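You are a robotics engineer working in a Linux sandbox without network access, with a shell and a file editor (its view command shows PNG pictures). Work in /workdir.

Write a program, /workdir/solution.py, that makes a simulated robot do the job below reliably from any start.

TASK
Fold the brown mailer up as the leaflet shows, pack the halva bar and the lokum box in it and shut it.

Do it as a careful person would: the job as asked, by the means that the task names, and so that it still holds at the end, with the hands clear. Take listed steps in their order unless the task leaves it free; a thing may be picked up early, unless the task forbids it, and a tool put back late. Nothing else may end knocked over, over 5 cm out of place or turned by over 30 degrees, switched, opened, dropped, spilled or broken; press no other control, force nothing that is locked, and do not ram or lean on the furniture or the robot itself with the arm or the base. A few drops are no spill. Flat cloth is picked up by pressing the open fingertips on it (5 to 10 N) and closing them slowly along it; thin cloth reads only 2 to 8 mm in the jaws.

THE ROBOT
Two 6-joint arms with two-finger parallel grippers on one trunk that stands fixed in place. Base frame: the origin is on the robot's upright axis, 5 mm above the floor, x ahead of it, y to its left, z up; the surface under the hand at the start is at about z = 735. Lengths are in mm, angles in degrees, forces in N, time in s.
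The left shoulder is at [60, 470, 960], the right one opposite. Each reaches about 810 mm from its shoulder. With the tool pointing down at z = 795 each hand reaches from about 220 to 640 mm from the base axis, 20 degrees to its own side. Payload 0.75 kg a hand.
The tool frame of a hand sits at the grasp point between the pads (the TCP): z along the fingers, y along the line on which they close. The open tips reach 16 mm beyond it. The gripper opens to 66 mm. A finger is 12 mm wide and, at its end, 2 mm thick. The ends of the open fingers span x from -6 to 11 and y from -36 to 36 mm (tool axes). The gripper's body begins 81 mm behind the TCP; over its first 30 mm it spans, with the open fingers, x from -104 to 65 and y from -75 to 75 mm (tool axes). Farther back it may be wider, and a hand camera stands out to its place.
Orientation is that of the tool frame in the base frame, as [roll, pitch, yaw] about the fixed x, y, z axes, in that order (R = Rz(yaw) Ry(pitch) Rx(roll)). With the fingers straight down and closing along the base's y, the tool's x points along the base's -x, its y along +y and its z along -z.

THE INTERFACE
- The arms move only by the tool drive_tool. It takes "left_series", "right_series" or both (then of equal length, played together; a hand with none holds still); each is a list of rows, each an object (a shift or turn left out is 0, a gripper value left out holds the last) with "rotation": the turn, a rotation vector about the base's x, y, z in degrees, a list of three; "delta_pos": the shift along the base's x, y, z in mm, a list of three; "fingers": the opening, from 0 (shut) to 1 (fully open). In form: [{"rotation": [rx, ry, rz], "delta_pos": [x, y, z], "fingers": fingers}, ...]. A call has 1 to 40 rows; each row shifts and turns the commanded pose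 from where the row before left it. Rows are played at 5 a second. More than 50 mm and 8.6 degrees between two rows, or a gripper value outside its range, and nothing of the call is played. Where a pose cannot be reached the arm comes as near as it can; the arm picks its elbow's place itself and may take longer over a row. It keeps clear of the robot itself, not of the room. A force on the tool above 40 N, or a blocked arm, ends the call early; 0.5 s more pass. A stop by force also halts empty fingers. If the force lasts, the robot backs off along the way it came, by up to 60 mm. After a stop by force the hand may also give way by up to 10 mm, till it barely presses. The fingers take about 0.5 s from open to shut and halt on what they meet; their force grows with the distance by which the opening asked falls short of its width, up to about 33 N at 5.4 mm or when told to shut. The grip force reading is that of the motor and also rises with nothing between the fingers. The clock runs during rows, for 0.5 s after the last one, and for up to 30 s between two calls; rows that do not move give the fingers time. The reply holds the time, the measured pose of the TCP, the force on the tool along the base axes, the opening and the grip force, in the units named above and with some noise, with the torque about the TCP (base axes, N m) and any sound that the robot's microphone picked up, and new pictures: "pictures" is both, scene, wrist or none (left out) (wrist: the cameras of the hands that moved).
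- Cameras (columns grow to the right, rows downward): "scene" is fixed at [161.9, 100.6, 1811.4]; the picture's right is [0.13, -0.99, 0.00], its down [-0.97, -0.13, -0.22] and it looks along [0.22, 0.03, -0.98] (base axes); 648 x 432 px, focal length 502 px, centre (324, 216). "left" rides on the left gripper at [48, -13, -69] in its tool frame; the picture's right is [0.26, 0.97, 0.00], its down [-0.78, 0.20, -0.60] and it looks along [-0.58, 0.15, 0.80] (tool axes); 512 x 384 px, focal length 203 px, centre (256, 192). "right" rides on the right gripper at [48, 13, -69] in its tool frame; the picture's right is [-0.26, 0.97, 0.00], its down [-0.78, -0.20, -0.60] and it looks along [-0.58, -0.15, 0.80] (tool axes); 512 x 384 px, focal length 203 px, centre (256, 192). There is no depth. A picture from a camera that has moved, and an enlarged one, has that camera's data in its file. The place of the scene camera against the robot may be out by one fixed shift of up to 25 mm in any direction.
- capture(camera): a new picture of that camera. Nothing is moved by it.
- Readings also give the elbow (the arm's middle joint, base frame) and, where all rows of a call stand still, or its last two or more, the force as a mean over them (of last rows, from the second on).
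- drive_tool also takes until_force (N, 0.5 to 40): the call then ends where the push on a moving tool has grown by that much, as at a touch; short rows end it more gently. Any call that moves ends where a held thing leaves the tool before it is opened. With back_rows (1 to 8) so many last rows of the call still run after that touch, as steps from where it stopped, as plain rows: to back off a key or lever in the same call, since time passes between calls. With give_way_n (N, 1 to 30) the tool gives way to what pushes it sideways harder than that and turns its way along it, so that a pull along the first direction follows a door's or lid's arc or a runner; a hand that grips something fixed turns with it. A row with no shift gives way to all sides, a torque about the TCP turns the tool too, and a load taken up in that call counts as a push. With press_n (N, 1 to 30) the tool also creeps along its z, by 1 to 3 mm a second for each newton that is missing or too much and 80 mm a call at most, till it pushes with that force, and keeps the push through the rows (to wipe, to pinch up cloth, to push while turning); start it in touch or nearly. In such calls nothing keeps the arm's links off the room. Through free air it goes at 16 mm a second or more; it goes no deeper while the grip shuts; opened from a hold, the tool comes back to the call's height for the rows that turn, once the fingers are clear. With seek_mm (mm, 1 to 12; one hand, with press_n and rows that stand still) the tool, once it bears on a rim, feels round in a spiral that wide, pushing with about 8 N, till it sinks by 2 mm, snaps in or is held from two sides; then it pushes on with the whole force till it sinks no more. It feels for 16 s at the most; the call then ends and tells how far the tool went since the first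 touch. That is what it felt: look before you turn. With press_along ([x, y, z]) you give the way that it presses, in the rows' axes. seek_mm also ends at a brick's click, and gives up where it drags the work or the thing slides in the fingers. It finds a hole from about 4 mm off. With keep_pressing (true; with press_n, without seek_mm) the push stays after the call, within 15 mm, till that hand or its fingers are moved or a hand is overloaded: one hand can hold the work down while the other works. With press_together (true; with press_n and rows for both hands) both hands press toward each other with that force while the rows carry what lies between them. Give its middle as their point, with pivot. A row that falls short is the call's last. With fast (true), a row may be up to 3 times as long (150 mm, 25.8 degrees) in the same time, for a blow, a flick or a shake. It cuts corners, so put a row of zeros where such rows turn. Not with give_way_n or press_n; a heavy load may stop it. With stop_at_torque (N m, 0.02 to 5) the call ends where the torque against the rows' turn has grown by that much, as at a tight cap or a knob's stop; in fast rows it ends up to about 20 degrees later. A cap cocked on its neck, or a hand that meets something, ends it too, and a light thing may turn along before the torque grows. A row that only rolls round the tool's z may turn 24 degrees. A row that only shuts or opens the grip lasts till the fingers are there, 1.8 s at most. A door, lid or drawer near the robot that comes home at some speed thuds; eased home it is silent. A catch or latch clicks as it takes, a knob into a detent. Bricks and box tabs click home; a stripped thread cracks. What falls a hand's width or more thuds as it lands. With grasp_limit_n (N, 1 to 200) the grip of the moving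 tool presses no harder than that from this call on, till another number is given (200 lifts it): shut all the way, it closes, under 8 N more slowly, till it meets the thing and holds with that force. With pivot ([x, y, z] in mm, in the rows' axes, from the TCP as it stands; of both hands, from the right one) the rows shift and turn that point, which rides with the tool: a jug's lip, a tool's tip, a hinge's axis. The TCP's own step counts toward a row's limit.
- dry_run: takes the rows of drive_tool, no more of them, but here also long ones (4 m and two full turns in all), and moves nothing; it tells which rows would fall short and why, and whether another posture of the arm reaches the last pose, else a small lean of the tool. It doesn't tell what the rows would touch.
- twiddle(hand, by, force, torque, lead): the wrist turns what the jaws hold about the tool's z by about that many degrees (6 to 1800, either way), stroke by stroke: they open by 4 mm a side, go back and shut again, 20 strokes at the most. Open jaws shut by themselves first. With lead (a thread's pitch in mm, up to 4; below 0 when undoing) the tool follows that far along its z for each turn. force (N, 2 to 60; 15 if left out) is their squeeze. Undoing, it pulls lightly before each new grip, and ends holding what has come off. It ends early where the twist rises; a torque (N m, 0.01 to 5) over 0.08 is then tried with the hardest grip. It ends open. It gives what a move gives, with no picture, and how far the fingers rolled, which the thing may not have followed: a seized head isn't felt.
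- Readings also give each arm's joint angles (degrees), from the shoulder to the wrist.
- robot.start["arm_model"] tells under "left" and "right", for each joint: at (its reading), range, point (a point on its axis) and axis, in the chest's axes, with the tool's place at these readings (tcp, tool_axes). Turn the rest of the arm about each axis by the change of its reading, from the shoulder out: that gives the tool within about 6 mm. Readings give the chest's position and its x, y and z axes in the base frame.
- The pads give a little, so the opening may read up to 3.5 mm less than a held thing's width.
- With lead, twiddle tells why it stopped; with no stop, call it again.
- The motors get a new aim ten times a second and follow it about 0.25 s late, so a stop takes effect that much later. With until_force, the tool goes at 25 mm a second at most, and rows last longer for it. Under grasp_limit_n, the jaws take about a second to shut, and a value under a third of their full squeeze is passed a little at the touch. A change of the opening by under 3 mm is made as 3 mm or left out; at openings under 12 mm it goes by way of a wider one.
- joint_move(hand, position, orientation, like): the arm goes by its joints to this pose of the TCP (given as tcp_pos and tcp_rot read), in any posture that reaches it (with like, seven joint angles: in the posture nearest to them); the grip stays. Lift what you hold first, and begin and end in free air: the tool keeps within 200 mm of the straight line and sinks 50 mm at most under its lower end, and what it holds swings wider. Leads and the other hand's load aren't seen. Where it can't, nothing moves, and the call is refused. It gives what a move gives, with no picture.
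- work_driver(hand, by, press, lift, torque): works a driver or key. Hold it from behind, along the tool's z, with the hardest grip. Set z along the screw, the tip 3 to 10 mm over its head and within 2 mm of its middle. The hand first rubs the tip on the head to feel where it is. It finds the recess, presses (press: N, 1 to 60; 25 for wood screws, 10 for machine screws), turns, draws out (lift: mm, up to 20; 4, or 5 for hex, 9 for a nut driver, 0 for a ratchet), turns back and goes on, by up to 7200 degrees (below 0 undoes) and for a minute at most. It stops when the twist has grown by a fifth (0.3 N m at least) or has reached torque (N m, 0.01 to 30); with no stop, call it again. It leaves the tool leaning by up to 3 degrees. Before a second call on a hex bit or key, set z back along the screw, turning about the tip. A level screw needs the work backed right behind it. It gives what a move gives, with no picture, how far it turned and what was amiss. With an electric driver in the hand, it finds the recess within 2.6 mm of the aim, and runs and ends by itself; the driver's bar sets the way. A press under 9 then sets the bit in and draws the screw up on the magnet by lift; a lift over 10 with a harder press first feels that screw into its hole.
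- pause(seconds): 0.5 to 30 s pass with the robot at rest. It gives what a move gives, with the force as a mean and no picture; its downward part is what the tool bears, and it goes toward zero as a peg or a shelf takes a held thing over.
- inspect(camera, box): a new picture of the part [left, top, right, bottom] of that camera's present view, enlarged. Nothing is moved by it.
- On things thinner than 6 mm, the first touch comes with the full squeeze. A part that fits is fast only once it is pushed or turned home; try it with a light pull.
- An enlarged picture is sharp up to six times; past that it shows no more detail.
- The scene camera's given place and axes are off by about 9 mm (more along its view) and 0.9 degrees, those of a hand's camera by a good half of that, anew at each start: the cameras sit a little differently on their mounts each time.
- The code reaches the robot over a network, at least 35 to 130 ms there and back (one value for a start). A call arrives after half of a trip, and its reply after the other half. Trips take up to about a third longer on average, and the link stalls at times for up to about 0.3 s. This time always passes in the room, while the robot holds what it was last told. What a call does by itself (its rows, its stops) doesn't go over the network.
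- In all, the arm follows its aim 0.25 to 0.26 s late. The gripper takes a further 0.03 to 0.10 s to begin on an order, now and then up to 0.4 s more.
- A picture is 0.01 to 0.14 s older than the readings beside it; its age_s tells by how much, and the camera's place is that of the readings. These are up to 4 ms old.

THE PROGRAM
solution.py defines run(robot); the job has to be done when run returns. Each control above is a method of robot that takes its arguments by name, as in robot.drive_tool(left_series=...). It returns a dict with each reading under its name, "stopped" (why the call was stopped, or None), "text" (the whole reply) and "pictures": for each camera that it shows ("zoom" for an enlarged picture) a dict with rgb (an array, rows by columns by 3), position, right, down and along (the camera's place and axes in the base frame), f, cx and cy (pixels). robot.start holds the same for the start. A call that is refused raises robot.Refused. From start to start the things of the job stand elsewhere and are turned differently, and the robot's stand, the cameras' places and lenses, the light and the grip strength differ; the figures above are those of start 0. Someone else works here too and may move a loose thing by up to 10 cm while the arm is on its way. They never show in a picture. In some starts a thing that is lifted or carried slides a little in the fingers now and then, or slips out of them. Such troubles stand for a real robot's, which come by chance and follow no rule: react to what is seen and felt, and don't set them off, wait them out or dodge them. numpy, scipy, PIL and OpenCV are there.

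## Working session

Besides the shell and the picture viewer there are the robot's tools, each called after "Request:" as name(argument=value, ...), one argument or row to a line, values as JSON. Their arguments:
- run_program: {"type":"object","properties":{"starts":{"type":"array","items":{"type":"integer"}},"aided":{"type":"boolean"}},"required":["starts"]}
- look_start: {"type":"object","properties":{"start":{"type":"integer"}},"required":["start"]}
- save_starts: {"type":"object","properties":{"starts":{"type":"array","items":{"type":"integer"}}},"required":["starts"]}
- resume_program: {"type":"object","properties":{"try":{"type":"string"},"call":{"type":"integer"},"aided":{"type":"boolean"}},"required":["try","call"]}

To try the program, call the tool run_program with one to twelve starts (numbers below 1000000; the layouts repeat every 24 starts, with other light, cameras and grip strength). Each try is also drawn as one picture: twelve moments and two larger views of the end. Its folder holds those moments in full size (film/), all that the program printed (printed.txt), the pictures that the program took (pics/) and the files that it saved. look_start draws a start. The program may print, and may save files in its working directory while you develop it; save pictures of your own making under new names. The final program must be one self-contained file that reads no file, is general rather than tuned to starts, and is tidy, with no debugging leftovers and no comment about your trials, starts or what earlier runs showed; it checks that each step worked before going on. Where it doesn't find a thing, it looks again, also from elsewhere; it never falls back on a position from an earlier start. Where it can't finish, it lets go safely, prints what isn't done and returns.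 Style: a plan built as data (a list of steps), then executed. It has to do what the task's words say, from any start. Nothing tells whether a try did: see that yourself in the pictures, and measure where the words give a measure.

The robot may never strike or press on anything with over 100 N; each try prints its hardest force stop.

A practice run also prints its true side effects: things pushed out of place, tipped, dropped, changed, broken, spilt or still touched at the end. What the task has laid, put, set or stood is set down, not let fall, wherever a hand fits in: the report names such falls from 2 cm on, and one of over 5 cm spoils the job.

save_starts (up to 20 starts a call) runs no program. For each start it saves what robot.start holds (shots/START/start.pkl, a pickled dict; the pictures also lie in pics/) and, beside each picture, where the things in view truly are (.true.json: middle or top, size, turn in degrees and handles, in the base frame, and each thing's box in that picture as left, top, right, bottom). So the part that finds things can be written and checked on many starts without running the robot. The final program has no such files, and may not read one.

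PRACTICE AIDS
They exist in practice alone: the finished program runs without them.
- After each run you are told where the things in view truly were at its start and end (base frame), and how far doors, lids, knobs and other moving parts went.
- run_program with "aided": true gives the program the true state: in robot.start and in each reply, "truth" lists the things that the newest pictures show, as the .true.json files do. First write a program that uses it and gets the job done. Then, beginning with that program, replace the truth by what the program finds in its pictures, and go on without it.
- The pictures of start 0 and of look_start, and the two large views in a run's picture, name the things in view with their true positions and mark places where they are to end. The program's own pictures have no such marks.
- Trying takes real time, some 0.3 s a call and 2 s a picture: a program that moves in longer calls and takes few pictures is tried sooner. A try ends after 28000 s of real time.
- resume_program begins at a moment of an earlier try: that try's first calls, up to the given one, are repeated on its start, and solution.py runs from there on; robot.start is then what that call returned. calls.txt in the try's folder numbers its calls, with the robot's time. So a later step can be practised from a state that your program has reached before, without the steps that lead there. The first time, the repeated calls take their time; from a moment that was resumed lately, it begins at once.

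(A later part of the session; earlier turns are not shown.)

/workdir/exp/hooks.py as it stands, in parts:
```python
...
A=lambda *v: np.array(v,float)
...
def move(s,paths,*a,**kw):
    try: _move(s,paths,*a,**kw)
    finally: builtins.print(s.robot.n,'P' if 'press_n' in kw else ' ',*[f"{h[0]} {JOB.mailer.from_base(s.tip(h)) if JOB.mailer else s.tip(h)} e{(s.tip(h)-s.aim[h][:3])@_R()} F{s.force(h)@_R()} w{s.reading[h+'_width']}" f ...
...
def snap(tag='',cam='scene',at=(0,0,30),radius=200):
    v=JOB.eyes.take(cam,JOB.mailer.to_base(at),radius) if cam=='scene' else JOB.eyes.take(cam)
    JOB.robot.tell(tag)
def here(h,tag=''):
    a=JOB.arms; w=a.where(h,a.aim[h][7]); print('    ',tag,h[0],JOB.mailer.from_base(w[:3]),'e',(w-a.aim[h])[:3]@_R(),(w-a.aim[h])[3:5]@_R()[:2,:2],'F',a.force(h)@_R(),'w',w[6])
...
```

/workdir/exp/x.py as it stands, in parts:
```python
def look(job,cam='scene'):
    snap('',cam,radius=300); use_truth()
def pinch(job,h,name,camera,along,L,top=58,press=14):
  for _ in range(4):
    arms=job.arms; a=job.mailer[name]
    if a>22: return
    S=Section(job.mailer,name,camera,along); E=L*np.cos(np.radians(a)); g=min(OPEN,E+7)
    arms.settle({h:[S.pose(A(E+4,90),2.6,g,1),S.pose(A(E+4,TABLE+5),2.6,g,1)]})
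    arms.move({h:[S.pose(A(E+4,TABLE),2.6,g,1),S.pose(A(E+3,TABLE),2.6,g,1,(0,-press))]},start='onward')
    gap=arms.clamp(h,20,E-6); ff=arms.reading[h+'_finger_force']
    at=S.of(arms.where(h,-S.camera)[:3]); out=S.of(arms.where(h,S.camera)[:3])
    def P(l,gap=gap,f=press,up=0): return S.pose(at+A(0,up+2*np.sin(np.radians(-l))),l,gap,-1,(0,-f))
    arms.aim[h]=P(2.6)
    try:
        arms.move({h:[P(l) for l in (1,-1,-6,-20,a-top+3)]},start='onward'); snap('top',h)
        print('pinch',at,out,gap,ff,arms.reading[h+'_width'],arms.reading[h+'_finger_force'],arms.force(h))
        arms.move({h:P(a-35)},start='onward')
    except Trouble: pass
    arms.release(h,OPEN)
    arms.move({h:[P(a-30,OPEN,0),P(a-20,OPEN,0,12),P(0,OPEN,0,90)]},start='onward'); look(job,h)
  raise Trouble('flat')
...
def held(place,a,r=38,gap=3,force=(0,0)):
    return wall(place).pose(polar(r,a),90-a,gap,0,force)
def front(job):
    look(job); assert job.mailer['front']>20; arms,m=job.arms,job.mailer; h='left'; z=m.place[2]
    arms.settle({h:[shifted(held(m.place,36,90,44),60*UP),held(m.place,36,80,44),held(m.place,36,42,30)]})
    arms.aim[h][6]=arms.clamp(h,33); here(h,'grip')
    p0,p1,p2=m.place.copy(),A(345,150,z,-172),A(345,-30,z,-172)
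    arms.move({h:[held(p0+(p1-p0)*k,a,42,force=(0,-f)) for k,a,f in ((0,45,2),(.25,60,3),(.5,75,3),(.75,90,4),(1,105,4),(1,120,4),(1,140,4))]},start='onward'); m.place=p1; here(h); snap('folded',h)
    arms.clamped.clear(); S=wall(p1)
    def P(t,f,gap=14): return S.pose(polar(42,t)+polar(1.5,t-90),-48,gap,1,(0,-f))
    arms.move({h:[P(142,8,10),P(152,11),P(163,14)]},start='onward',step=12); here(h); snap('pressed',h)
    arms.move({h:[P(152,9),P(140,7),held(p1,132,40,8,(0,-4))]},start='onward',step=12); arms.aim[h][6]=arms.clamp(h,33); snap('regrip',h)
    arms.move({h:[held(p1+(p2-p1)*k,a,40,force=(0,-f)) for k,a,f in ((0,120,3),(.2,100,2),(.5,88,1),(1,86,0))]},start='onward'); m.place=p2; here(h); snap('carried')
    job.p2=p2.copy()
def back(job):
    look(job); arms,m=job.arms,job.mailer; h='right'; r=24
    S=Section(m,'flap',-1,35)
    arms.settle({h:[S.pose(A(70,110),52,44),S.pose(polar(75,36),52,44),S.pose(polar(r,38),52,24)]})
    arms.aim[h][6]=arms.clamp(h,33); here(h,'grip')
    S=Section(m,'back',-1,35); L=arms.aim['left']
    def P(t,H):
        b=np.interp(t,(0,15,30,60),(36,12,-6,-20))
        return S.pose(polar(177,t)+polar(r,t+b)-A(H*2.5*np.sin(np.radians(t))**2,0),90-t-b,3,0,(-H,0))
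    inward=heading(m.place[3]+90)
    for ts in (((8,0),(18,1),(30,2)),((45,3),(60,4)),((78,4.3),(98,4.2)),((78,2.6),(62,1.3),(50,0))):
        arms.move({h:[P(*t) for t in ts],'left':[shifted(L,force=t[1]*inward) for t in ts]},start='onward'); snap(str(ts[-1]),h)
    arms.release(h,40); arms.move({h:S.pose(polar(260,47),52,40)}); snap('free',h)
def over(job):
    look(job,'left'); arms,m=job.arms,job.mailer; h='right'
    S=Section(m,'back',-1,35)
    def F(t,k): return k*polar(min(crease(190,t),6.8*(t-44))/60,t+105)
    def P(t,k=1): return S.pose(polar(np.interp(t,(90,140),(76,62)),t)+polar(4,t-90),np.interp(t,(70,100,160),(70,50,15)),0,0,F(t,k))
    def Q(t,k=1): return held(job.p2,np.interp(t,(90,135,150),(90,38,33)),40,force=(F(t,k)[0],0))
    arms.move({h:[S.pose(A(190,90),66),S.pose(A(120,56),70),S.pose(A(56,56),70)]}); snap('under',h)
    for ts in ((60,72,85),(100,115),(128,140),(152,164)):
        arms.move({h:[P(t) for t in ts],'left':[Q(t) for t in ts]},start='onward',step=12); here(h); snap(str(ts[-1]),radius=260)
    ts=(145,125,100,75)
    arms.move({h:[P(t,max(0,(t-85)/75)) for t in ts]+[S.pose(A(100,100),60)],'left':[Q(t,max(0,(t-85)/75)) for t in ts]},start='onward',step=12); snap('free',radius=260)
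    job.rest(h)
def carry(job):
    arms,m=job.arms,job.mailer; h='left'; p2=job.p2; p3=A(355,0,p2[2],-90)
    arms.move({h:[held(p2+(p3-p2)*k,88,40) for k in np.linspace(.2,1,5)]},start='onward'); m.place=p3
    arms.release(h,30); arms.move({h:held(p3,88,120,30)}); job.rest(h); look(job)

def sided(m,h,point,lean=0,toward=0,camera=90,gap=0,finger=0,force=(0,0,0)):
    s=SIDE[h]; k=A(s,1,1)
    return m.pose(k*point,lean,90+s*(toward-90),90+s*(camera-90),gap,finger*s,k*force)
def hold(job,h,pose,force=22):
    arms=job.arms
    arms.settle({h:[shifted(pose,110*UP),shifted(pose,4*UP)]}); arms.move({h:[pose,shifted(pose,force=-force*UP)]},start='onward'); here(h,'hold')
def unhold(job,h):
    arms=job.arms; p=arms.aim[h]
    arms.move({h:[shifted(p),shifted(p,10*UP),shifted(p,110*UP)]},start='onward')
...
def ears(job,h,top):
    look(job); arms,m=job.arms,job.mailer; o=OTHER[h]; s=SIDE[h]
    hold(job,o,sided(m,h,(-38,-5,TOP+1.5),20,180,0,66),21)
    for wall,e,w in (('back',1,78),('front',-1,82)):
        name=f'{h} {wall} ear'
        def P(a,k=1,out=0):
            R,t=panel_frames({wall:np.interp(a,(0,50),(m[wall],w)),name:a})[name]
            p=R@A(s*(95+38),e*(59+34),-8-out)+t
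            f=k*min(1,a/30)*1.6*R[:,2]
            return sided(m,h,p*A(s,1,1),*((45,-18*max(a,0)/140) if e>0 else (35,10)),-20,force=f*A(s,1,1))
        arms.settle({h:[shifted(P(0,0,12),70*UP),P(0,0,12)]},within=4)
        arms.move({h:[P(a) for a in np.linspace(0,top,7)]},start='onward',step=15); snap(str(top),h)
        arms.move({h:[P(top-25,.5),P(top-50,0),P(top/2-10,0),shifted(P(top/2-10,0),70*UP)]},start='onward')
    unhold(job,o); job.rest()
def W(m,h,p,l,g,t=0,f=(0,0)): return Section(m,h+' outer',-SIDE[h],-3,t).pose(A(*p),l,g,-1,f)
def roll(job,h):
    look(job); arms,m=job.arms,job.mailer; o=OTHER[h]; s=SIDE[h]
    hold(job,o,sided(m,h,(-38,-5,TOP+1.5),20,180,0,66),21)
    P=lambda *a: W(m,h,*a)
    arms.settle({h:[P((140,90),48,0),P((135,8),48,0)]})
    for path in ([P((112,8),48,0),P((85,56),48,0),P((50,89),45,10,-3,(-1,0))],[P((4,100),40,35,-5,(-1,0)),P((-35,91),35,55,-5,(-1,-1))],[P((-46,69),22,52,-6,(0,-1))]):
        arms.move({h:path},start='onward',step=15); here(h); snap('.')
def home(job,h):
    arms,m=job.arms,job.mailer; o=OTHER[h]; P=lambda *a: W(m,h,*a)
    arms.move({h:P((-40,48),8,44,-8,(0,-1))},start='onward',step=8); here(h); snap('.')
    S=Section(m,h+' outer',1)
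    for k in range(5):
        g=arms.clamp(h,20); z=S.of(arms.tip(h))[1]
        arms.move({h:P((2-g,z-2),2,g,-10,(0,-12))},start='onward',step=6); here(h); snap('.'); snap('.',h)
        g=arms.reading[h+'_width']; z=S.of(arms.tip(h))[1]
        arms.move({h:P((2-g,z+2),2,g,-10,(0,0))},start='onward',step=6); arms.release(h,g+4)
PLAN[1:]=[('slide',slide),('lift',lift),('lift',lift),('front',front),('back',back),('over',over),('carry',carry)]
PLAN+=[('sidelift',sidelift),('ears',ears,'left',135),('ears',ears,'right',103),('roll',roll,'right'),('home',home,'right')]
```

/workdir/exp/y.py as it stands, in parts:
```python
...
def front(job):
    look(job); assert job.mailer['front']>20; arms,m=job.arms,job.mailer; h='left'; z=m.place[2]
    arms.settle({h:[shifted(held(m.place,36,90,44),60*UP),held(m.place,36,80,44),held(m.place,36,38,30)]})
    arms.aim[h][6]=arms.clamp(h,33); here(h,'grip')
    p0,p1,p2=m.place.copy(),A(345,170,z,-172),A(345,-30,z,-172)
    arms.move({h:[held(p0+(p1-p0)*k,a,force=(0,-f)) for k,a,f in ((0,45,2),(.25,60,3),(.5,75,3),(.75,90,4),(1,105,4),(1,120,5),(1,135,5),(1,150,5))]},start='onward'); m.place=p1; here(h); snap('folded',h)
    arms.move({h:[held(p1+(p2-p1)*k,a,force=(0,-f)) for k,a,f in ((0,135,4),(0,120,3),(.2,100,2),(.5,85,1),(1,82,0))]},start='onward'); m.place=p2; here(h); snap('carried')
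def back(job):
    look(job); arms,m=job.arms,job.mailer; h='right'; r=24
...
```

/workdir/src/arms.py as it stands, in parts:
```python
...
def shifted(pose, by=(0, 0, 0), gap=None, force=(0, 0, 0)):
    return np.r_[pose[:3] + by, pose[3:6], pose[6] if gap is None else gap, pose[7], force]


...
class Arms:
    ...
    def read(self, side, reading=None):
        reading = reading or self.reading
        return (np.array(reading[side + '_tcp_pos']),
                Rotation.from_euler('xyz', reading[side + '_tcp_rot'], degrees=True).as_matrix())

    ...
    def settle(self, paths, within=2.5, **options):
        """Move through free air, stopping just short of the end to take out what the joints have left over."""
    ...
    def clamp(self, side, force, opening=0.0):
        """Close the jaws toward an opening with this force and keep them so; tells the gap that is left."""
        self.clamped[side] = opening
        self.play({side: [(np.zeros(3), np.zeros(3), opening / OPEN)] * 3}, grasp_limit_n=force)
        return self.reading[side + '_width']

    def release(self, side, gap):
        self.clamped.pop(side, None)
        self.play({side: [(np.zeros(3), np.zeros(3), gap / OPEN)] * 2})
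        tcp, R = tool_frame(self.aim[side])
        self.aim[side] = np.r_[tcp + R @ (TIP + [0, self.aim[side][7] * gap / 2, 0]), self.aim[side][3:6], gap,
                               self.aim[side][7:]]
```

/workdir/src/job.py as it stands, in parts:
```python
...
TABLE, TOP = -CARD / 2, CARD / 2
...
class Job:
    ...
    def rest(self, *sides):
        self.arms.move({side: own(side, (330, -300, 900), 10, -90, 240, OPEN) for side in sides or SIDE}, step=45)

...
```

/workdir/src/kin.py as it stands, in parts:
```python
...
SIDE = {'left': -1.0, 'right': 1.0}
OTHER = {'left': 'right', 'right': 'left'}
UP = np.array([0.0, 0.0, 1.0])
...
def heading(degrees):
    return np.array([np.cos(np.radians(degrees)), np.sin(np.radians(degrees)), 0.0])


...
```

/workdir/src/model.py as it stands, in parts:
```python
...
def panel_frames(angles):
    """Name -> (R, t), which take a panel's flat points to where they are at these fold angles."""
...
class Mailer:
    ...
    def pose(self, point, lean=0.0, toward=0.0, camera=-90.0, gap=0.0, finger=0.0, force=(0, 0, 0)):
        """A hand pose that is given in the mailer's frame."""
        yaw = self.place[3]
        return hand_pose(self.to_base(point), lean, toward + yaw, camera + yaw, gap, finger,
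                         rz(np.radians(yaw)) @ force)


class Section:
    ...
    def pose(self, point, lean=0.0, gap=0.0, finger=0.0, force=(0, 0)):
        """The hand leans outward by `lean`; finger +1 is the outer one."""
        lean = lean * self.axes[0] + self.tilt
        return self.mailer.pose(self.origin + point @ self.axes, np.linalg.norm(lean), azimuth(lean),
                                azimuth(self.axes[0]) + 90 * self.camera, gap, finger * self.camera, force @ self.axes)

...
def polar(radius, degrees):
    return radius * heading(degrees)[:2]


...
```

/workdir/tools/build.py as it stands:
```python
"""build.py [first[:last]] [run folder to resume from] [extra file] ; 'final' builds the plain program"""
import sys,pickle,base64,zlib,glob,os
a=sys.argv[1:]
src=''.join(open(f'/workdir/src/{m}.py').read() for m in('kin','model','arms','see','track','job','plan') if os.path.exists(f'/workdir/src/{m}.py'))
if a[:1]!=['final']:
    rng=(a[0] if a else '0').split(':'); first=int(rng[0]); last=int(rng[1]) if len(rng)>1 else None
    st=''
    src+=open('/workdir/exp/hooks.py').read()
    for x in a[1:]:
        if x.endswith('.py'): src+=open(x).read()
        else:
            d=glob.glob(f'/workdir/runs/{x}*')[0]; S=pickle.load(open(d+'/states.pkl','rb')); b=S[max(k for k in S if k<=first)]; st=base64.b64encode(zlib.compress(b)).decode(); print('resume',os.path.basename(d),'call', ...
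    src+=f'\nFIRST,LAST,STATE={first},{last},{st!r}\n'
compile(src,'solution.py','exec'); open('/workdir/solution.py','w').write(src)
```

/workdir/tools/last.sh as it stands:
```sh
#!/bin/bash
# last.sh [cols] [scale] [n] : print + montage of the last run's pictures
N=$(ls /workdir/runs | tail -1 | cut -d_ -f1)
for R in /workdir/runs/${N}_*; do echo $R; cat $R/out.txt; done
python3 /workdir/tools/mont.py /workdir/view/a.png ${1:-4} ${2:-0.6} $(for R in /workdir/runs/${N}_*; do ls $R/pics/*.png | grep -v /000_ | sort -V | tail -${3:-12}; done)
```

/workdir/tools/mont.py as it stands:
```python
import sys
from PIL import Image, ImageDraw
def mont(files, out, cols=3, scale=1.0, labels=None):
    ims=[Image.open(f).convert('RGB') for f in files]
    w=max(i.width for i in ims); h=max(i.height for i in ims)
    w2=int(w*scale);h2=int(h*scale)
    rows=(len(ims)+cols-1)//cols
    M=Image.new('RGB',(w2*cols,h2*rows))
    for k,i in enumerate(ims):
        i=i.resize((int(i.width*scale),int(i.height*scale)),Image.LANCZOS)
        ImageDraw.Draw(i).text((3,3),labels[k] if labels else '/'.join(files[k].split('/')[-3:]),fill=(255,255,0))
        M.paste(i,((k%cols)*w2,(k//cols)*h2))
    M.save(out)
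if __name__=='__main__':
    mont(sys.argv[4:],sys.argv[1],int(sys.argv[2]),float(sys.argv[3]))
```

```bash
cd /workdir; tools/last.sh 4 0.75 4
```

```text
/workdir/runs/053_start22
== 9 ears (call 182, 364.6 s)
183   TRUE  [359.  -2. 743. -90.]  front=75? back=67? lid=2? flap=-39? LbEa=-3 LIn=26 RbEa=-3 RIn=27
     hold r [37.4 -3.6  2.4] e [-0.6  1.4 -0.6] [ 0. -0.] F [ 5.9 -4.3 23.4] w 65.7
192   TRUE 142 [359.  -2. 743. -90.]  front=75 back=61 LbEa=131
193   TRUE held 0 [359.  -2. 743. -90.]  front=75 back=61
195   TRUE rest [359.  -2. 743. -90.]  front=75 back=61 LbEa=68
198   TRUE held 10 [359.  -2. 743. -90.]  front=75 back=61 LbEa=131
200   TRUE rest [359.  -2. 743. -90.]  front=75 back=61 LbEa=78
203   TRUE held 30 [359.  -2. 743. -90.]  front=75 back=61 LbEa=131
205   TRUE rest [359.  -2. 743. -90.]  front=75 back=61 LbEa=78
210   TRUE held 90 [359.  -2. 743. -90.]  front=75 back=61 LbEa=132
212   TRUE rest [359.  -2. 743. -90.]  front=75 back=61 LbEa=78
219   TRUE 142 [359.  -2. 743. -90.]  front=69 back=61 LfEa=134
220   TRUE held 0 [359.  -2. 743. -90.]  front=69 back=61
222   TRUE rest [359.  -2. 743. -90.]  front=68 back=61 LfEa=69
224   TRUE held 0 [359.  -2. 743. -90.]  front=68 back=61 LfEa=134
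226   TRUE rest [359.  -2. 743. -90.]  front=67 back=61 LfEa=73
228   TRUE held 0 [359.  -2. 743. -90.]  front=67 back=61 LfEa=133
230   TRUE rest [359.  -2. 743. -90.]  front=67 back=61 LfEa=75
232   TRUE held 0 [359.  -2. 743. -90.]  front=67 back=61 LfEa=132
234   TRUE rest [359.  -2. 743. -90.]  front=67 back=61 LfEa=76
236   TRUE held 0 [359.  -2. 743. -90.]  front=66 back=61 LfEa=134
238   TRUE rest [359.  -2. 743. -90.]  front=66 back=61 LfEa=77
240   TRUE held 0 [359.  -2. 743. -90.]  front=66 back=61 LfEa=133
242   TRUE rest [359.  -2. 743. -90.]  front=66 back=61 LfEa=77
end 246 588.7
```

```bash
cd /workdir
python3 - <<'E'
s=open('exp/x.py').read()
i=s.index("    arms.settle({h:[shifted(held(m.place,36,90,44)"); j=s.index("    job.p2=p2.copy()")
s=s[:i]+'''    arms.settle({h:[shifted(held(m.place,36,90,44),60*UP),held(m.place,36,80,44),held(m.place,36,38,30)]})
    arms.aim[h][6]=arms.clamp(h,33); here(h,'grip')
    p0,p1,p2=m.place.copy(),A(345,150,z,-172),A(345,-30,z,-172)
    arms.move({h:[held(p0+(p1-p0)*k,a,force=(0,-f)) for k,a,f in ((0,45,2),(.25,60,3),(.5,75,3),(.75,90,4),(1,105,4),(1,120,4),(1,140,5),(1,149,6))]},start='onward'); m.place=p1; here(h); wait(job); snap('folded')
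    arms.move({h:[held(p1+(p2-p1)*k,a,force=(0,-f)) for k,a,f in ((0,120,3),(.2,100,2),(.5,88,1),(1,86,0))]},start='onward'); m.place=p2; here(h); snap('carried')
'''+s[j:]
s=s.replace("def pinch(","def wait(job,t=9): job.arms.reading=job.robot.pause(seconds=t)\ndef pinch(",1)
s=s.replace("for ts in (((8,0),(18,1),(30,2)),((45,3),(60,4)),((78,4.3),(98,4.2)),((78,2.6),(62,1.3),(50,0))):","for ts in (((8,0),(18,1),(30,2),(45,3),(60,4),(78,4.3),(98,4.2)),((78,2.6),(62,1.3),(54,0))):")
s=s.replace("start='onward'); snap(str(ts[-1]),h)\n    arms.release(h,40); arms.move({h:S.pose(polar(260,47),52,40)}); snap('free',h)","start='onward'); snap(str(ts[-1]),radius=260)\n        if ts[-1][1]: wait(job,7)\n    arms.release(h,40); arms.move({h:S.pose(polar(265,50),52,40)}); snap('free',radius=260)")
s=s.replace("look(job,'left'); arms,m=job.arms,job.mailer; h='right'","look(job); arms,m=job.arms,job.mailer; h='right'")
s=s.replace("[S.pose(A(190,90),66),S.pose(A(120,56),70),S.pose(A(56,56),70)]}); snap('under',h)","[S.pose(A(200,130),53),S.pose(A(170,25),53),S.pose(A(80,20),55),S.pose(A(56,56),70)]}); snap('under',radius=260)")
s=s.replace("for ts in ((60,72,85),(100,115),(128,140),(152,164)):","for ts in ((60,72,85,100,115,128,140,146),):").replace("    ts=(145,125,100,75)","    wait(job); ts=(135,120,100,80)").replace("40,force=(F(t,k)","38,force=(F(t,k)").replace("*k,88,40)","*k,88,38)")
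i=s.index("    for wall,e,w in"); j=s.index("    unhold(job,o); job.rest()")
s=s[:i]+'''    for wall,e in (('back',1),('front',-1)):
        name=f'{h} {wall} ear'
        def P(a,k=1,out=0):
            R,t=panel_frames({wall:np.interp(a,(0,50),(m[wall],90)),name:a})[name]
            p=R@A(s*(95+38),e*(59+np.interp(a,(0,140),(24,13))),-7-out)+t
            f=k*min(1,a/30)*1.6*R[:,2]
            return sided(m,h,p*A(s,1,1),*((40,-18*max(a,0)/140) if e>0 else (35,10)),-20,force=f*A(s,1,1))
        arms.settle({h:[shifted(P(0,0,14),90*UP+30*s*heading(m.place[3])),P(0,0,14)]},within=4)
        arms.move({h:[P(a) for a in np.linspace(0,top,7)]},start='onward',step=15); wait(job); snap(str(top))
        arms.move({h:[P(top-25,.5),P(top-50,0),P(68,0),shifted(P(68,0),80*UP)]},start='onward'); snap('rest')
'''+s[j:]
s=s.replace("'left',135","'left',143").replace("'right',103","'right',143")
open('exp/x.py','w').write(s)
E
python3 tools/build.py 4:12 044 exp/x.py
```

```text
resume 044_start22 call 109
```

Request:
resume_program(
  try="044_start22",
  call=108,
  aided=true,
)

```text
start 22: the program ran to its end; ended at 418 s after 76 calls; force stops 1, the hardest at 43 N; side effects: sweet box is still touched; sweet box left front ear is still touched; picture: runs/054_start22/film.png
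truly, at the start (base frame, mm): brown mailer middle [330.0, -123.0, 743.0], turned -112.0 degrees; halva bar middle [325.0, 365.0, 750.0], turned 23.0 degrees; brown mailer inside top [333.0, -125.0, 744.0], turned -112.0 degrees; lokum box middle [337.0, -503.0, 751.0], turned -94.0 degrees; brown mailer left outer wall middle [378.0, -4.0, 743.0], turned to -0.0 degrees (shut 90.0, open 0.0); brown mailer left wall top middle [391.0, 28.0, 743.0], turned to 0.0 degrees (shut 90.0, open 0.0); brown mailer left front ear middle [294.0, 22.0, 743.0], turned to -0.0 degrees (shut 90.0, open 0.0); brown mailer left inner wall middle [404.0, 59.0, 743.0], turned to 0.0 degrees (shut 90.0, open 0.0); brown mailer right lid wing middle [453.0, -292.0, 743.0], turned to 0.0 degrees (shut 90.0, open 0.0); brown mailer right back ear middle [365.0, -269.0, 743.0], turned to 0.0 degrees (shut 90.0, open 0.0); brown mailer left back ear middle [457.0, -44.0, 743.0], turned to 0.0 degrees (shut 90.0, open 0.0); brown mailer right outer wall middle [281.0, -242.0, 743.0], turned to -0.0 degrees (shut 90.0, open 0.0); brown mailer right wall top middle [268.0, -274.0, 743.0], turned to 0.0 degrees (shut 90.0, open 0.0); brown mailer lid middle [494.0, -190.0, 743.0], turned to -0.0 degrees (shut 90.0, open 0.0); brown mailer front wall middle [247.0, -89.0, 743.0], turned to 0.0 degrees (shut 90.0, open 0.0); brown mailer back wall middle [413.0, -157.0, 743.0], turned to -0.0 degrees (shut 90.0, open 0.0)
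truly, at the end (base frame, mm): brown mailer middle [361.0, -4.0, 743.0], turned -90.0 degrees; halva bar middle [325.0, 365.0, 750.0], turned 23.0 degrees; brown mailer inside top [365.0, -4.0, 744.0], turned -90.0 degrees; lokum box middle [337.0, -503.0, 751.0], turned -94.0 degrees; brown mailer left front ear middle [292.0, 117.0, 770.0], turned to -0.3 degrees (shut 90.0, open 0.0); brown mailer front wall middle [293.0, -4.0, 771.0], turned to 71.9 degrees (shut 90.0, open 0.0); brown mailer right outer wall middle [362.0, -133.0, 743.0], turned to 0.0 degrees (shut 90.0, open 0.0); brown mailer back wall middle [427.0, -3.0, 773.0], turned to 76.7 degrees (shut 90.0, open 0.0); brown mailer right front ear middle [294.0, -125.0, 770.0], turned to -1.0 degrees (shut 90.0, open 0.0); brown mailer left outer wall middle [361.0, 125.0, 743.0], turned to 0.1 degrees (shut 90.0, open 0.0); brown mailer left wall top middle [360.0, 159.0, 743.0], turned to -0.0 degrees (shut 90.0, open 0.0); brown mailer left inner wall middle [360.0, 189.0, 756.0], turned to 25.6 degrees (shut 90.0, open 0.0); brown mailer right back ear middle [428.0, -124.0, 771.0], turned to -1.1 degrees (shut 90.0, open 0.0); brown mailer right wall top middle [362.0, -167.0, 743.0], turned to -0.1 degrees (shut 90.0, open 0.0); brown mailer left back ear middle [401.0, 94.0, 777.0], turned to 83.4 degrees (shut 90.0, open 0.0); brown mailer lid middle [447.0, -3.0, 858.0], turned to 0.8 degrees (shut 90.0, open 0.0)
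truly, parts that move: brown mailer left outer wall turns from 90 (shut) to 0 (open) degrees: -0 at the start, -0.1 to 1.1 on the way, 0.1 at the end; brown mailer left wall top turns from 90 (shut) to 0 (open) degrees: 0 at the start, -0.1 to 1.2 on the way, -0 at the end; brown mailer left front ear turns from 90 (shut) to 0 (open) degrees: -0 at the start, -14 to -0 on the way, -0.3 at the end; brown mailer left inner wall turns from 90 (shut) to 0 (open) degrees: 0 at the start, 0 to 56.1 on the way, 25.6 at the end; brown mailer right lid wing turns from 90 (shut) to 0 (open) degrees: 0 at the start, 0 to 0.4 on the way, 0.4 at the end; brown mailer right back ear turns from 90 (shut) to 0 (open) degrees: 0 at the start, -11 to 0.5 on the way, -1.1 at the end; brown mailer left back ear turns from 90 (shut) to 0 (open) degrees: 0 at the start, -11 to 140.6 on the way, 83.4 at the end; brown mailer right outer wall turns from 90 (shut) to 0 (open) degrees: -0 at the start, -0.1 to 0.5 on the way, 0 at the end
```

```bash
cd /workdir; tools/last.sh 6 0.45 30
```

```text
/workdir/runs/054_start22
== 4 front (call 110, 223.7 s)
111   TRUE  [ 356.  -64.  743. -156.]  front=32 back=-0 flap=26
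     grip l [ 37.4 -87.   23.4] e [2.4 2.8 1. ] [-0.4 -0. ] F [-0.1 -4.4  5.3] w 2.2
      l [ 33.7 -23.5  23.3] e [-1.3  2.9  3.7] [-0.4 -0.3] F [  5.8 -15.   13. ] w 2.9
117   TRUE folded [ 352.  142.  743. -175.]  front=143 back=0 LfEa=-14 RfEa=-14
      l [ 36.1 -63.   37.5] e [ 1.1 -1.3 -0.4] [-0.3  0.5] F [  4.2 -10.9   2.4] w 2.0
119   TRUE carried [ 351.  -28.  744. -172.]  front=86 back=0 LfEa=-1 RfEa=-1
== 5 back (call 119, 251.7 s)
120   TRUE  [ 351.  -28.  744. -172.]  front=86 back=0 flap=26
     grip r [ 34.5 253.6  16. ] e [-0.5  0.1  1.2] [0.2 0.2] F [-0.7  0.5  2.2] w 2.0
125   TRUE (98, 4.2) [ 347.  -33.  748. -171.] tilt3 front=89 back=97 lid=7 flap=-28
128   TRUE (54, 0) [ 349.  -33.  744. -171.] tilt1 front=85 back=55 lid=1 flap=-17
131   TRUE free [ 350.  -33.  744. -171.] tilt1 front=85 back=51 flap=-3
== 6 over (call 131, 277.2 s)
132   TRUE  [ 350.  -33.  744. -171.] tilt1 front=85 back=51 flap=-3
134   TRUE under [ 349.  -33.  744. -171.] tilt1 front=85 back=55
      r [36.3 10.3 39.9] e [1.3 0.5 1.9] [-0.6  0.3] F [ 6.   9.6 11.6] w 0.0
136   TRUE 146 [ 348.  -30.  743. -171.]  front=36 back=139 LbEa=-4 RbEa=-4
139   TRUE free [ 349.  -32.  745. -172.] tilt2 front=88 back=81 RbEa=-1
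== 7 carry (call 140, 303.8 s)
145   TRUE  [359.  -1. 743. -90.]  front=88? back=81? LbEa=-1
== 8 sidelift (call 145, 317.9 s)
146   TRUE  [359.  -1. 743. -90.]  front=88? back=81?
152   TRUE top [360.   0. 743. -90.]  front=74 back=75 LIn=56
pinch [-1.7  1.5] [59.9 -1.2] 61.6 17.7 54.7 9.1 [-6.7 12.2 16.6]
156   TRUE  [360.  -3. 743. -90.]  front=74 back=75 LIn=26
163   TRUE top [360.  -5. 743. -90.]  front=74 back=75 RIn=57
pinch [0.8 1.1] [59.5 -1.4] 58.8 17.4 55.2 9.5 [ -6.6 -10.4  19.2]
167   TRUE  [361.  -3. 743. -90.]  front=74 back=75 LIn=26 RIn=26
169   TRUE  [361.  -3. 743. -90.]  front=74? back=75? LIn=26 RIn=26
== 9 ears (call 169, 380.4 s)
170   TRUE  [361.  -3. 743. -90.]  front=74? back=75? LIn=26 RIn=26
     hold r [37.5 -5.9  2.5] e [-0.5 -0.9 -0.5] [-0.2 -0.1] F [ 4.8 -1.8 22.6] w 66.0
180   TRUE 143 [361.  -3. 743. -90.]  front=74 back=77 LbEa=141
182   TRUE rest [361.  -3. 743. -90.]  front=74 back=77 LbEa=83
   ! 184 ['stopped in row 3 (left hand): the force on the tool passed its limit at 43 N (the readings are from after the stop); the commanded pose is now the measured one']
FAILED Trouble('stopped in row 3 (left hand): the force on the tool passed its limit at 43 N (the readings are from after the stop); the commanded pose is now the measured one')
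185   TRUE fail [361.  -4. 743. -90.]  front=72 back=77
end 185 417.4
```

View /workdir/view/a.png

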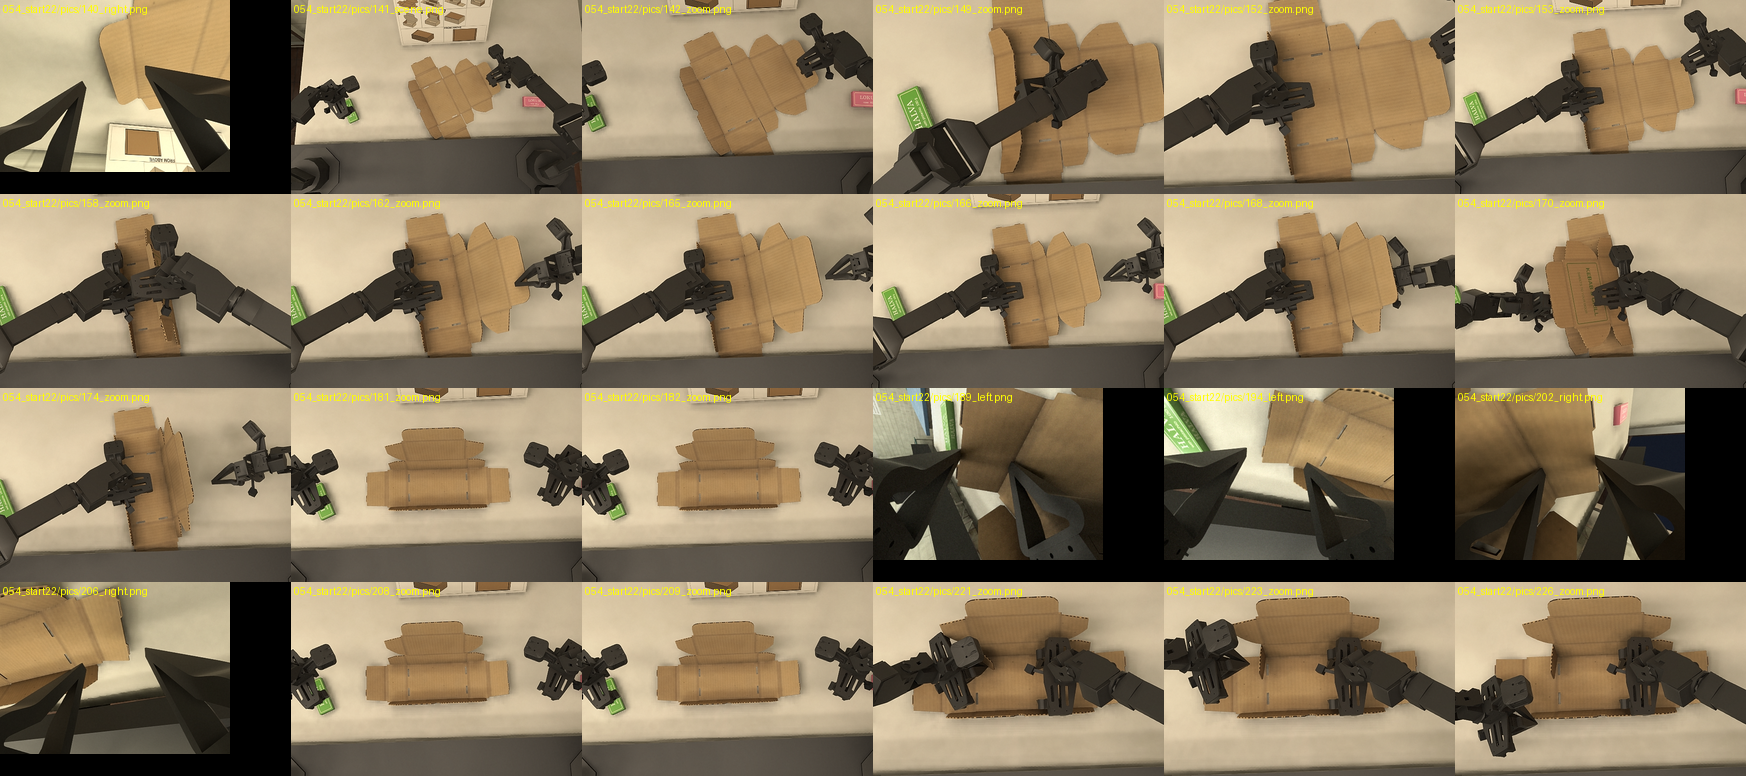

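```bash
cd /workdir; python3 - <<'E'
s=open('exp/x.py').read()
s=s.replace("[shifted(P(0,0,14),90*UP+30*s*heading(m.place[3])),P(0,0,14)]","[shifted(P(0,0,20),90*UP+45*s*heading(m.place[3])),shifted(P(0,0,20),35*s*heading(m.place[3])),P(0,0,20)]")
i=s.index('def roll')
s=s[:i]+'''def square(job,h):
    look(job); arms,m=job.arms,job.mailer; o=OTHER[h]; s=SIDE[h]
    hold(job,o,sided(m,h,(-38,-5,TOP+1.5),20,180,0,66),21); snap('.')
    B=lambda x,y,z=125,f=0: sided(m,h,(x,y,z),60,15,-20,force=(0,-f,0))
    arms.move({h:[B(200,125),B(105,125)]}); arms.move({h:[B(105,58,f=1)]},start='onward',step=15); snap('in'); wait(job,3)
    arms.move({h:[B(105,110),B(200,110)]},start='onward'); snap('out')
    F=lambda x,y,z=42,f=0: sided(m,h,(x,y,z),35,0,-20,force=(0,f,0))
    arms.move({h:[F(150,-100,110),F(125,-100),F(75,-100)]}); arms.move({h:F(75,-65,f=2)},start='onward',step=15); snap('in'); wait(job,3)
    arms.move({h:[F(75,-95),F(110,-95,110)]},start='onward'); snap('out')
'''+s[i:]
s=s.replace("""def roll(job,h):
    look(job); arms,m=job.arms,job.mailer; o=OTHER[h]; s=SIDE[h]
    hold(job,o,sided(m,h,(-38,-5,TOP+1.5),20,180,0,66),21)
""","""def roll(job,h):
    look(job); arms,m=job.arms,job.mailer; o=OTHER[h]; s=SIDE[h]
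""").replace("('roll',roll,'right')","('square',square,'right'),('roll',roll,'right')").replace("for k in range(5):\n        g=","for k in range(2):\n        g=")
open('exp/x.py','w').write(s)
E
python3 tools/build.py 9:13 054 exp/x.py
```

```text
resume 054_start22 call 169
```

Request:
resume_program(
  try="054_start22",
  call=169,
  aided=true,
)

```text
start 22: the program ran to its end; ended at 556 s after 71 calls; force stops 0; side effects: sweet box is still touched; sweet box right inner is still touched; picture: runs/055_start22/film.png
truly, at the start (base frame, mm): brown mailer middle [330.0, -123.0, 743.0], turned -112.0 degrees; halva bar middle [325.0, 365.0, 750.0], turned 23.0 degrees; brown mailer inside top [333.0, -125.0, 744.0], turned -112.0 degrees; lokum box middle [337.0, -503.0, 751.0], turned -94.0 degrees; brown mailer left outer wall middle [378.0, -4.0, 743.0], turned to -0.0 degrees (shut 90.0, open 0.0); brown mailer left wall top middle [391.0, 28.0, 743.0], turned to 0.0 degrees (shut 90.0, open 0.0); brown mailer left front ear middle [294.0, 22.0, 743.0], turned to -0.0 degrees (shut 90.0, open 0.0); brown mailer left inner wall middle [404.0, 59.0, 743.0], turned to 0.0 degrees (shut 90.0, open 0.0); brown mailer right lid wing middle [453.0, -292.0, 743.0], turned to 0.0 degrees (shut 90.0, open 0.0); brown mailer right back ear middle [365.0, -269.0, 743.0], turned to 0.0 degrees (shut 90.0, open 0.0); brown mailer left back ear middle [457.0, -44.0, 743.0], turned to 0.0 degrees (shut 90.0, open 0.0); brown mailer right outer wall middle [281.0, -242.0, 743.0], turned to -0.0 degrees (shut 90.0, open 0.0); brown mailer right wall top middle [268.0, -274.0, 743.0], turned to 0.0 degrees (shut 90.0, open 0.0); brown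 mailer lid middle [494.0, -190.0, 743.0], turned to -0.0 degrees (shut 90.0, open 0.0); brown mailer front wall middle [247.0, -89.0, 743.0], turned to 0.0 degrees (shut 90.0, open 0.0); brown mailer back wall middle [413.0, -157.0, 743.0], turned to -0.0 degrees (shut 90.0, open 0.0)
truly, at the end (base frame, mm): brown mailer middle [361.0, -1.0, 743.0], turned -89.0 degrees; halva bar middle [325.0, 365.0, 750.0], turned 23.0 degrees; brown mailer inside top [365.0, -1.0, 744.0], turned -89.0 degrees; lokum box middle [337.0, -503.0, 751.0], turned -94.0 degrees; brown mailer right inner wall middle [362.0, -68.0, 811.0], turned to 75.0 degrees (shut 90.0, open 0.0); brown mailer right wall top middle [362.0, -99.0, 807.0], turned to 13.3 degrees (shut 90.0, open 0.0); brown mailer right outer wall middle [362.0, -100.0, 773.0], turned to 90.2 degrees (shut 90.0, open 0.0); brown mailer right front ear middle [321.0, -95.0, 778.0], turned to 93.7 degrees (shut 90.0, open 0.0); brown mailer right back ear middle [401.0, -96.0, 776.0], turned to 89.8 degrees (shut 90.0, open 0.0); brown mailer left front ear middle [318.0, 95.0, 778.0], turned to 84.6 degrees (shut 90.0, open 0.0); brown mailer left back ear middle [398.0, 97.0, 776.0], turned to 82.5 degrees (shut 90.0, open 0.0); brown mailer front wall middle [294.0, -2.0, 772.0], turned to 74.4 degrees (shut 90.0, open 0.0); brown mailer back wall middle [425.0, -1.0, 773.0], turned to 79.6 degrees (shut 90.0, open 0.0); brown mailer left outer wall middle [359.0, 128.0, 743.0], turned to 0.0 degrees (shut 90.0, open 0.0); brown mailer right lid wing middle [437.0, -110.0, 861.0], turned to 9.5 degrees (shut 90.0, open 0.0); brown mailer left wall top middle [359.0, 161.0, 743.0], turned to -0.0 degrees (shut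 90.0, open 0.0)
truly, parts that move: brown mailer left outer wall turns from 90 (shut) to 0 (open) degrees: -0 at the start, -0.1 to 1.1 on the way, 0 at the end; brown mailer left wall top turns from 90 (shut) to 0 (open) degrees: 0 at the start, -0.1 to 1.2 on the way, -0 at the end; brown mailer left front ear turns from 90 (shut) to 0 (open) degrees: -0 at the start, -14 to 142.5 on the way, 84.6 at the end; brown mailer left inner wall turns from 90 (shut) to 0 (open) degrees: 0 at the start, 0 to 56.1 on the way, 25.6 at the end; brown mailer right lid wing turns from 90 (shut) to 0 (open) degrees: 0 at the start, 0 to 22.5 on the way, 9.5 at the end; brown mailer right back ear turns from 90 (shut) to 0 (open) degrees: 0 at the start, -11 to 137.5 on the way, 89.8 at the end; brown mailer left back ear turns from 90 (shut) to 0 (open) degrees: 0 at the start, -11 to 139.2 on the way, 82.5 at the end; brown mailer right outer wall turns from 90 (shut) to 0 (open) degrees: -0 at the start, -0.1 to 90.2 on the way, 90.2 at the end
```

```bash
cd /workdir; tools/last.sh 6 0.45 18
```

```text
/workdir/runs/055_start22
== 9 ears (call 170, 380.6 s)
171   TRUE  [361.  -3. 743. -90.]  front=74? back=75? flap=-3? LIn=26 RIn=26
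     hold r [37.6 -7.3  2.3] e [-0.4 -2.3 -0.7] [0.2 0.1] F [-3.4  2.1 22.3] w 65.9
179   TRUE 143 [361.  -3. 743. -90.]  front=74 back=77 LbEa=139
181   TRUE rest [361.  -3. 743. -90.]  front=74 back=77 LbEa=83
188   TRUE 143 [360.  -4. 743. -89.]  front=70 back=77 LfEa=142
190   TRUE rest [360.  -4. 743. -89.]  front=70 back=77 LfEa=85
== 10 ears (call 192, 444.3 s)
193   TRUE  [361.  -4. 743. -89.]  front=70? back=77? LfEa=85 LbEa=83 LIn=26 RIn=26
     hold l [-37.3  -4.1   3. ] e [ 0.7  0.9 -0. ] [-0.1  0. ] F [ 0.1  0.5 23.3] w 65.9
201   TRUE 143 [361.  -4. 743. -89.]  front=70 back=77 RbEa=138
203   TRUE rest [361.  -4. 743. -89.]  front=70 back=77 RbEa=82
210   TRUE 143 [360.  -3. 743. -90.]  front=70 back=77 RfEa=157
212   TRUE rest [360.  -3. 743. -90.]  front=70 back=77 RfEa=94
== 11 square (call 214, 507.6 s)
215   TRUE  [360.  -3. 743. -90.]  front=70? back=77? LfEa=85 LbEa=82 LIn=26 RfEa=94 RbEa=82 RIn=26
     hold l [-36.   -5.    3.3] e [2.  0.  0.3] [-0.4 -0.3] F [ 3.7  4.  21.1] w 66.0
219   TRUE . [360.  -3. 743. -90.]  front=70 back=77
222   TRUE in [359.  -3. 743. -90.]  front=70 back=80 lid=7 RWi=22
225   TRUE out [359.  -3. 743. -90.]  front=70 back=81 lid=2 RWi=10
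228   TRUE in [361.  -2. 743. -89.]  front=83 back=81
231   TRUE out [361.  -1. 743. -89.]  front=74 back=81
== 12 roll (call 231, 541.6 s)
232   TRUE  [361.  -1. 743. -89.]  front=74 back=81 LfEa=85 LbEa=82 LIn=26 RfEa=94 RbEa=82 RWi=10? RIn=26?
      r [147.4  -3.2  87.9] e [-0.8 -0.2 -1.1] [0.2 0.3] F [ 2.8 -0.8 -5.1] w 10.1
236   TRUE . [361.  -1. 743. -89.]  front=74 back=81 ROu=41 RTo=9 RIn=45
      r [62.6 -4.  92. ] e [-0.6 -1.   1. ] [ 0.8 -0.1] F [ 5.4 -4.8  3.1] w 54.7
238   TRUE . [361.  -1. 743. -89.]  front=74 back=80 RbEa=89 ROu=88 RIn=51
      r [52.1 -3.6 70.1] e [-0.1 -0.6  1.1] [0.6 0.2] F [ 7.1 -4.2  3.7] w 51.9
240   TRUE . [361.  -1. 743. -89.]  front=74 back=80 ROu=90 RTo=13 RIn=75
end 240 555.4
```

```bash
cd /workdir
python3 tools/build.py 13:14 055 exp/x.py
```

```text
resume 055_start22 call 240
```

Request:
resume_program(
  try="055_start22",
  call=240,
  aided=true,
)

```text
start 22: the program ran to its end; ended at 570 s after 15 calls; force stops 0; side effects: sweet box is still touched; sweet box right inner is still touched; picture: runs/056_start22/film.png
truly, at the start (base frame, mm): brown mailer middle [330.0, -123.0, 743.0], turned -112.0 degrees; halva bar middle [325.0, 365.0, 750.0], turned 23.0 degrees; brown mailer inside top [333.0, -125.0, 744.0], turned -112.0 degrees; lokum box middle [337.0, -503.0, 751.0], turned -94.0 degrees; brown mailer left outer wall middle [378.0, -4.0, 743.0], turned to -0.0 degrees (shut 90.0, open 0.0); brown mailer left wall top middle [391.0, 28.0, 743.0], turned to 0.0 degrees (shut 90.0, open 0.0); brown mailer left front ear middle [294.0, 22.0, 743.0], turned to -0.0 degrees (shut 90.0, open 0.0); brown mailer left inner wall middle [404.0, 59.0, 743.0], turned to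 0.0 degrees (shut 90.0, open 0.0); brown mailer right lid wing middle [453.0, -292.0, 743.0], turned to 0.0 degrees (shut 90.0, open 0.0); brown mailer right back ear middle [365.0, -269.0, 743.0], turned to 0.0 degrees (shut 90.0, open 0.0); brown mailer left back ear middle [457.0, -44.0, 743.0], turned to 0.0 degrees (shut 90.0, open 0.0); brown mailer right outer wall middle [281.0, -242.0, 743.0], turned to -0.0 degrees (shut 90.0, open 0.0); brown mailer right wall top middle [268.0, -274.0, 743.0], turned to 0.0 degrees (shut 90.0, open 0.0); brown mailer lid middle [494.0, -190.0, 743.0], turned to -0.0 degrees (shut 90.0, open 0.0); brown mailer front wall middle [247.0, -89.0, 743.0], turned to 0.0 degrees (shut 90.0, open 0.0); brown mailer back wall middle [413.0, -157.0, 743.0], turned to -0.0 degrees (shut 90.0, open 0.0)
truly, at the end (base frame, mm): brown mailer middle [361.0, -1.0, 743.0], turned -89.0 degrees; halva bar middle [325.0, 365.0, 750.0], turned 23.0 degrees; brown mailer inside top [365.0, -1.0, 744.0], turned -89.0 degrees; lokum box middle [337.0, -503.0, 751.0], turned -94.0 degrees; brown mailer right wall top middle [363.0, -99.0, 807.0], turned to 12.7 degrees (shut 90.0, open 0.0); brown mailer right inner wall middle [363.0, -76.0, 790.0], turned to 120.9 degrees (shut 90.0, open 0.0); brown mailer right outer wall middle [363.0, -100.0, 773.0], turned to 89.6 degrees (shut 90.0, open 0.0); brown mailer right front ear middle [323.0, -97.0, 777.0], turned to 89.4 degrees (shut 90.0, open 0.0); brown mailer right back ear middle [402.0, -96.0, 776.0], turned to 89.5 degrees (shut 90.0, open 0.0); brown mailer left front ear middle [319.0, 96.0, 777.0], turned to 84.6 degrees (shut 90.0, open 0.0); brown mailer left back ear middle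 [398.0, 98.0, 776.0], turned to 82.5 degrees (shut 90.0, open 0.0); brown mailer front wall middle [295.0, -2.0, 772.0], turned to 76.7 degrees (shut 90.0, open 0.0); brown mailer back wall middle [426.0, 0.0, 773.0], turned to 79.4 degrees (shut 90.0, open 0.0); brown mailer left outer wall middle [359.0, 128.0, 743.0], turned to 0.0 degrees (shut 90.0, open 0.0); brown mailer right lid wing middle [439.0, -109.0, 861.0], turned to 9.5 degrees (shut 90.0, open 0.0); brown mailer left wall top middle [358.0, 162.0, 743.0], turned to -0.0 degrees (shut 90.0, open 0.0)
truly, parts that move: brown mailer left outer wall turns from 90 (shut) to 0 (open) degrees: -0 at the start, -0 to -0 on the way, 0 at the end; brown mailer left wall top turns from 90 (shut) to 0 (open) degrees: 0 at the start, 0 to 0 on the way, -0 at the end; brown mailer left front ear turns from 90 (shut) to 0 (open) degrees: -0 at the start, -1 to 142.5 on the way, 84.6 at the end; brown mailer left inner wall turns from 90 (shut) to 0 (open) degrees: 0 at the start, 0 to 25.7 on the way, 25.6 at the end; brown mailer right lid wing turns from 90 (shut) to 0 (open) degrees: 0 at the start, 0 to 22.5 on the way, 9.5 at the end; brown mailer right back ear turns from 90 (shut) to 0 (open) degrees: 0 at the start, -1.1 to 137.5 on the way, 89.5 at the end; brown mailer left back ear turns from 90 (shut) to 0 (open) degrees: 0 at the start, -1.2 to 139.2 on the way, 82.5 at the end; brown mailer right outer wall turns from 90 (shut) to 0 (open) degrees: -0 at the start, -0 to 90.7 on the way, 89.6 at the end
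```

```bash
cd /workdir; tools/last.sh 2 1 2
```

```text
/workdir/runs/056_start22
== 13 home (call 241, 555.5 s)
      r [59.3 -1.3 51.1] e [1.1 1.7 3.1] [1.1 0.4] F [ 9.8 -6.6  6.3] w 44.6
243   TRUE . [361.  -1. 743. -89.]  front=74 back=79 lid=2? flap=-3? LfEa=85 LbEa=82 LIn=26? RfEa=93 RbEa=89 RWi=10 ROu=88 RTo=12 RIn=105
      r [76.6 -0.5 46.9] e [1.4 2.5 0.6] [1.4 1. ] F [ 7.5 -3.8 12.6] w 23.1
246   TRUE . [361.  -1. 743. -89.]  front=75 back=80 RfEa=90 RTo=18 RIn=120
247   TRUE . [361.  -1. 743. -89.]  front=75 back=80
      r [79.1 -1.1 49.2] e [-0.6  1.9  2. ] [ 0.7 -0. ] F [-7.6  6.1 10.6] w 19.8
252   TRUE . [361.  -1. 743. -89.]  front=76 back=79
253   TRUE . [361.  -1. 743. -89.]  front=76 back=79 RTo=19
end 255 570.0
```

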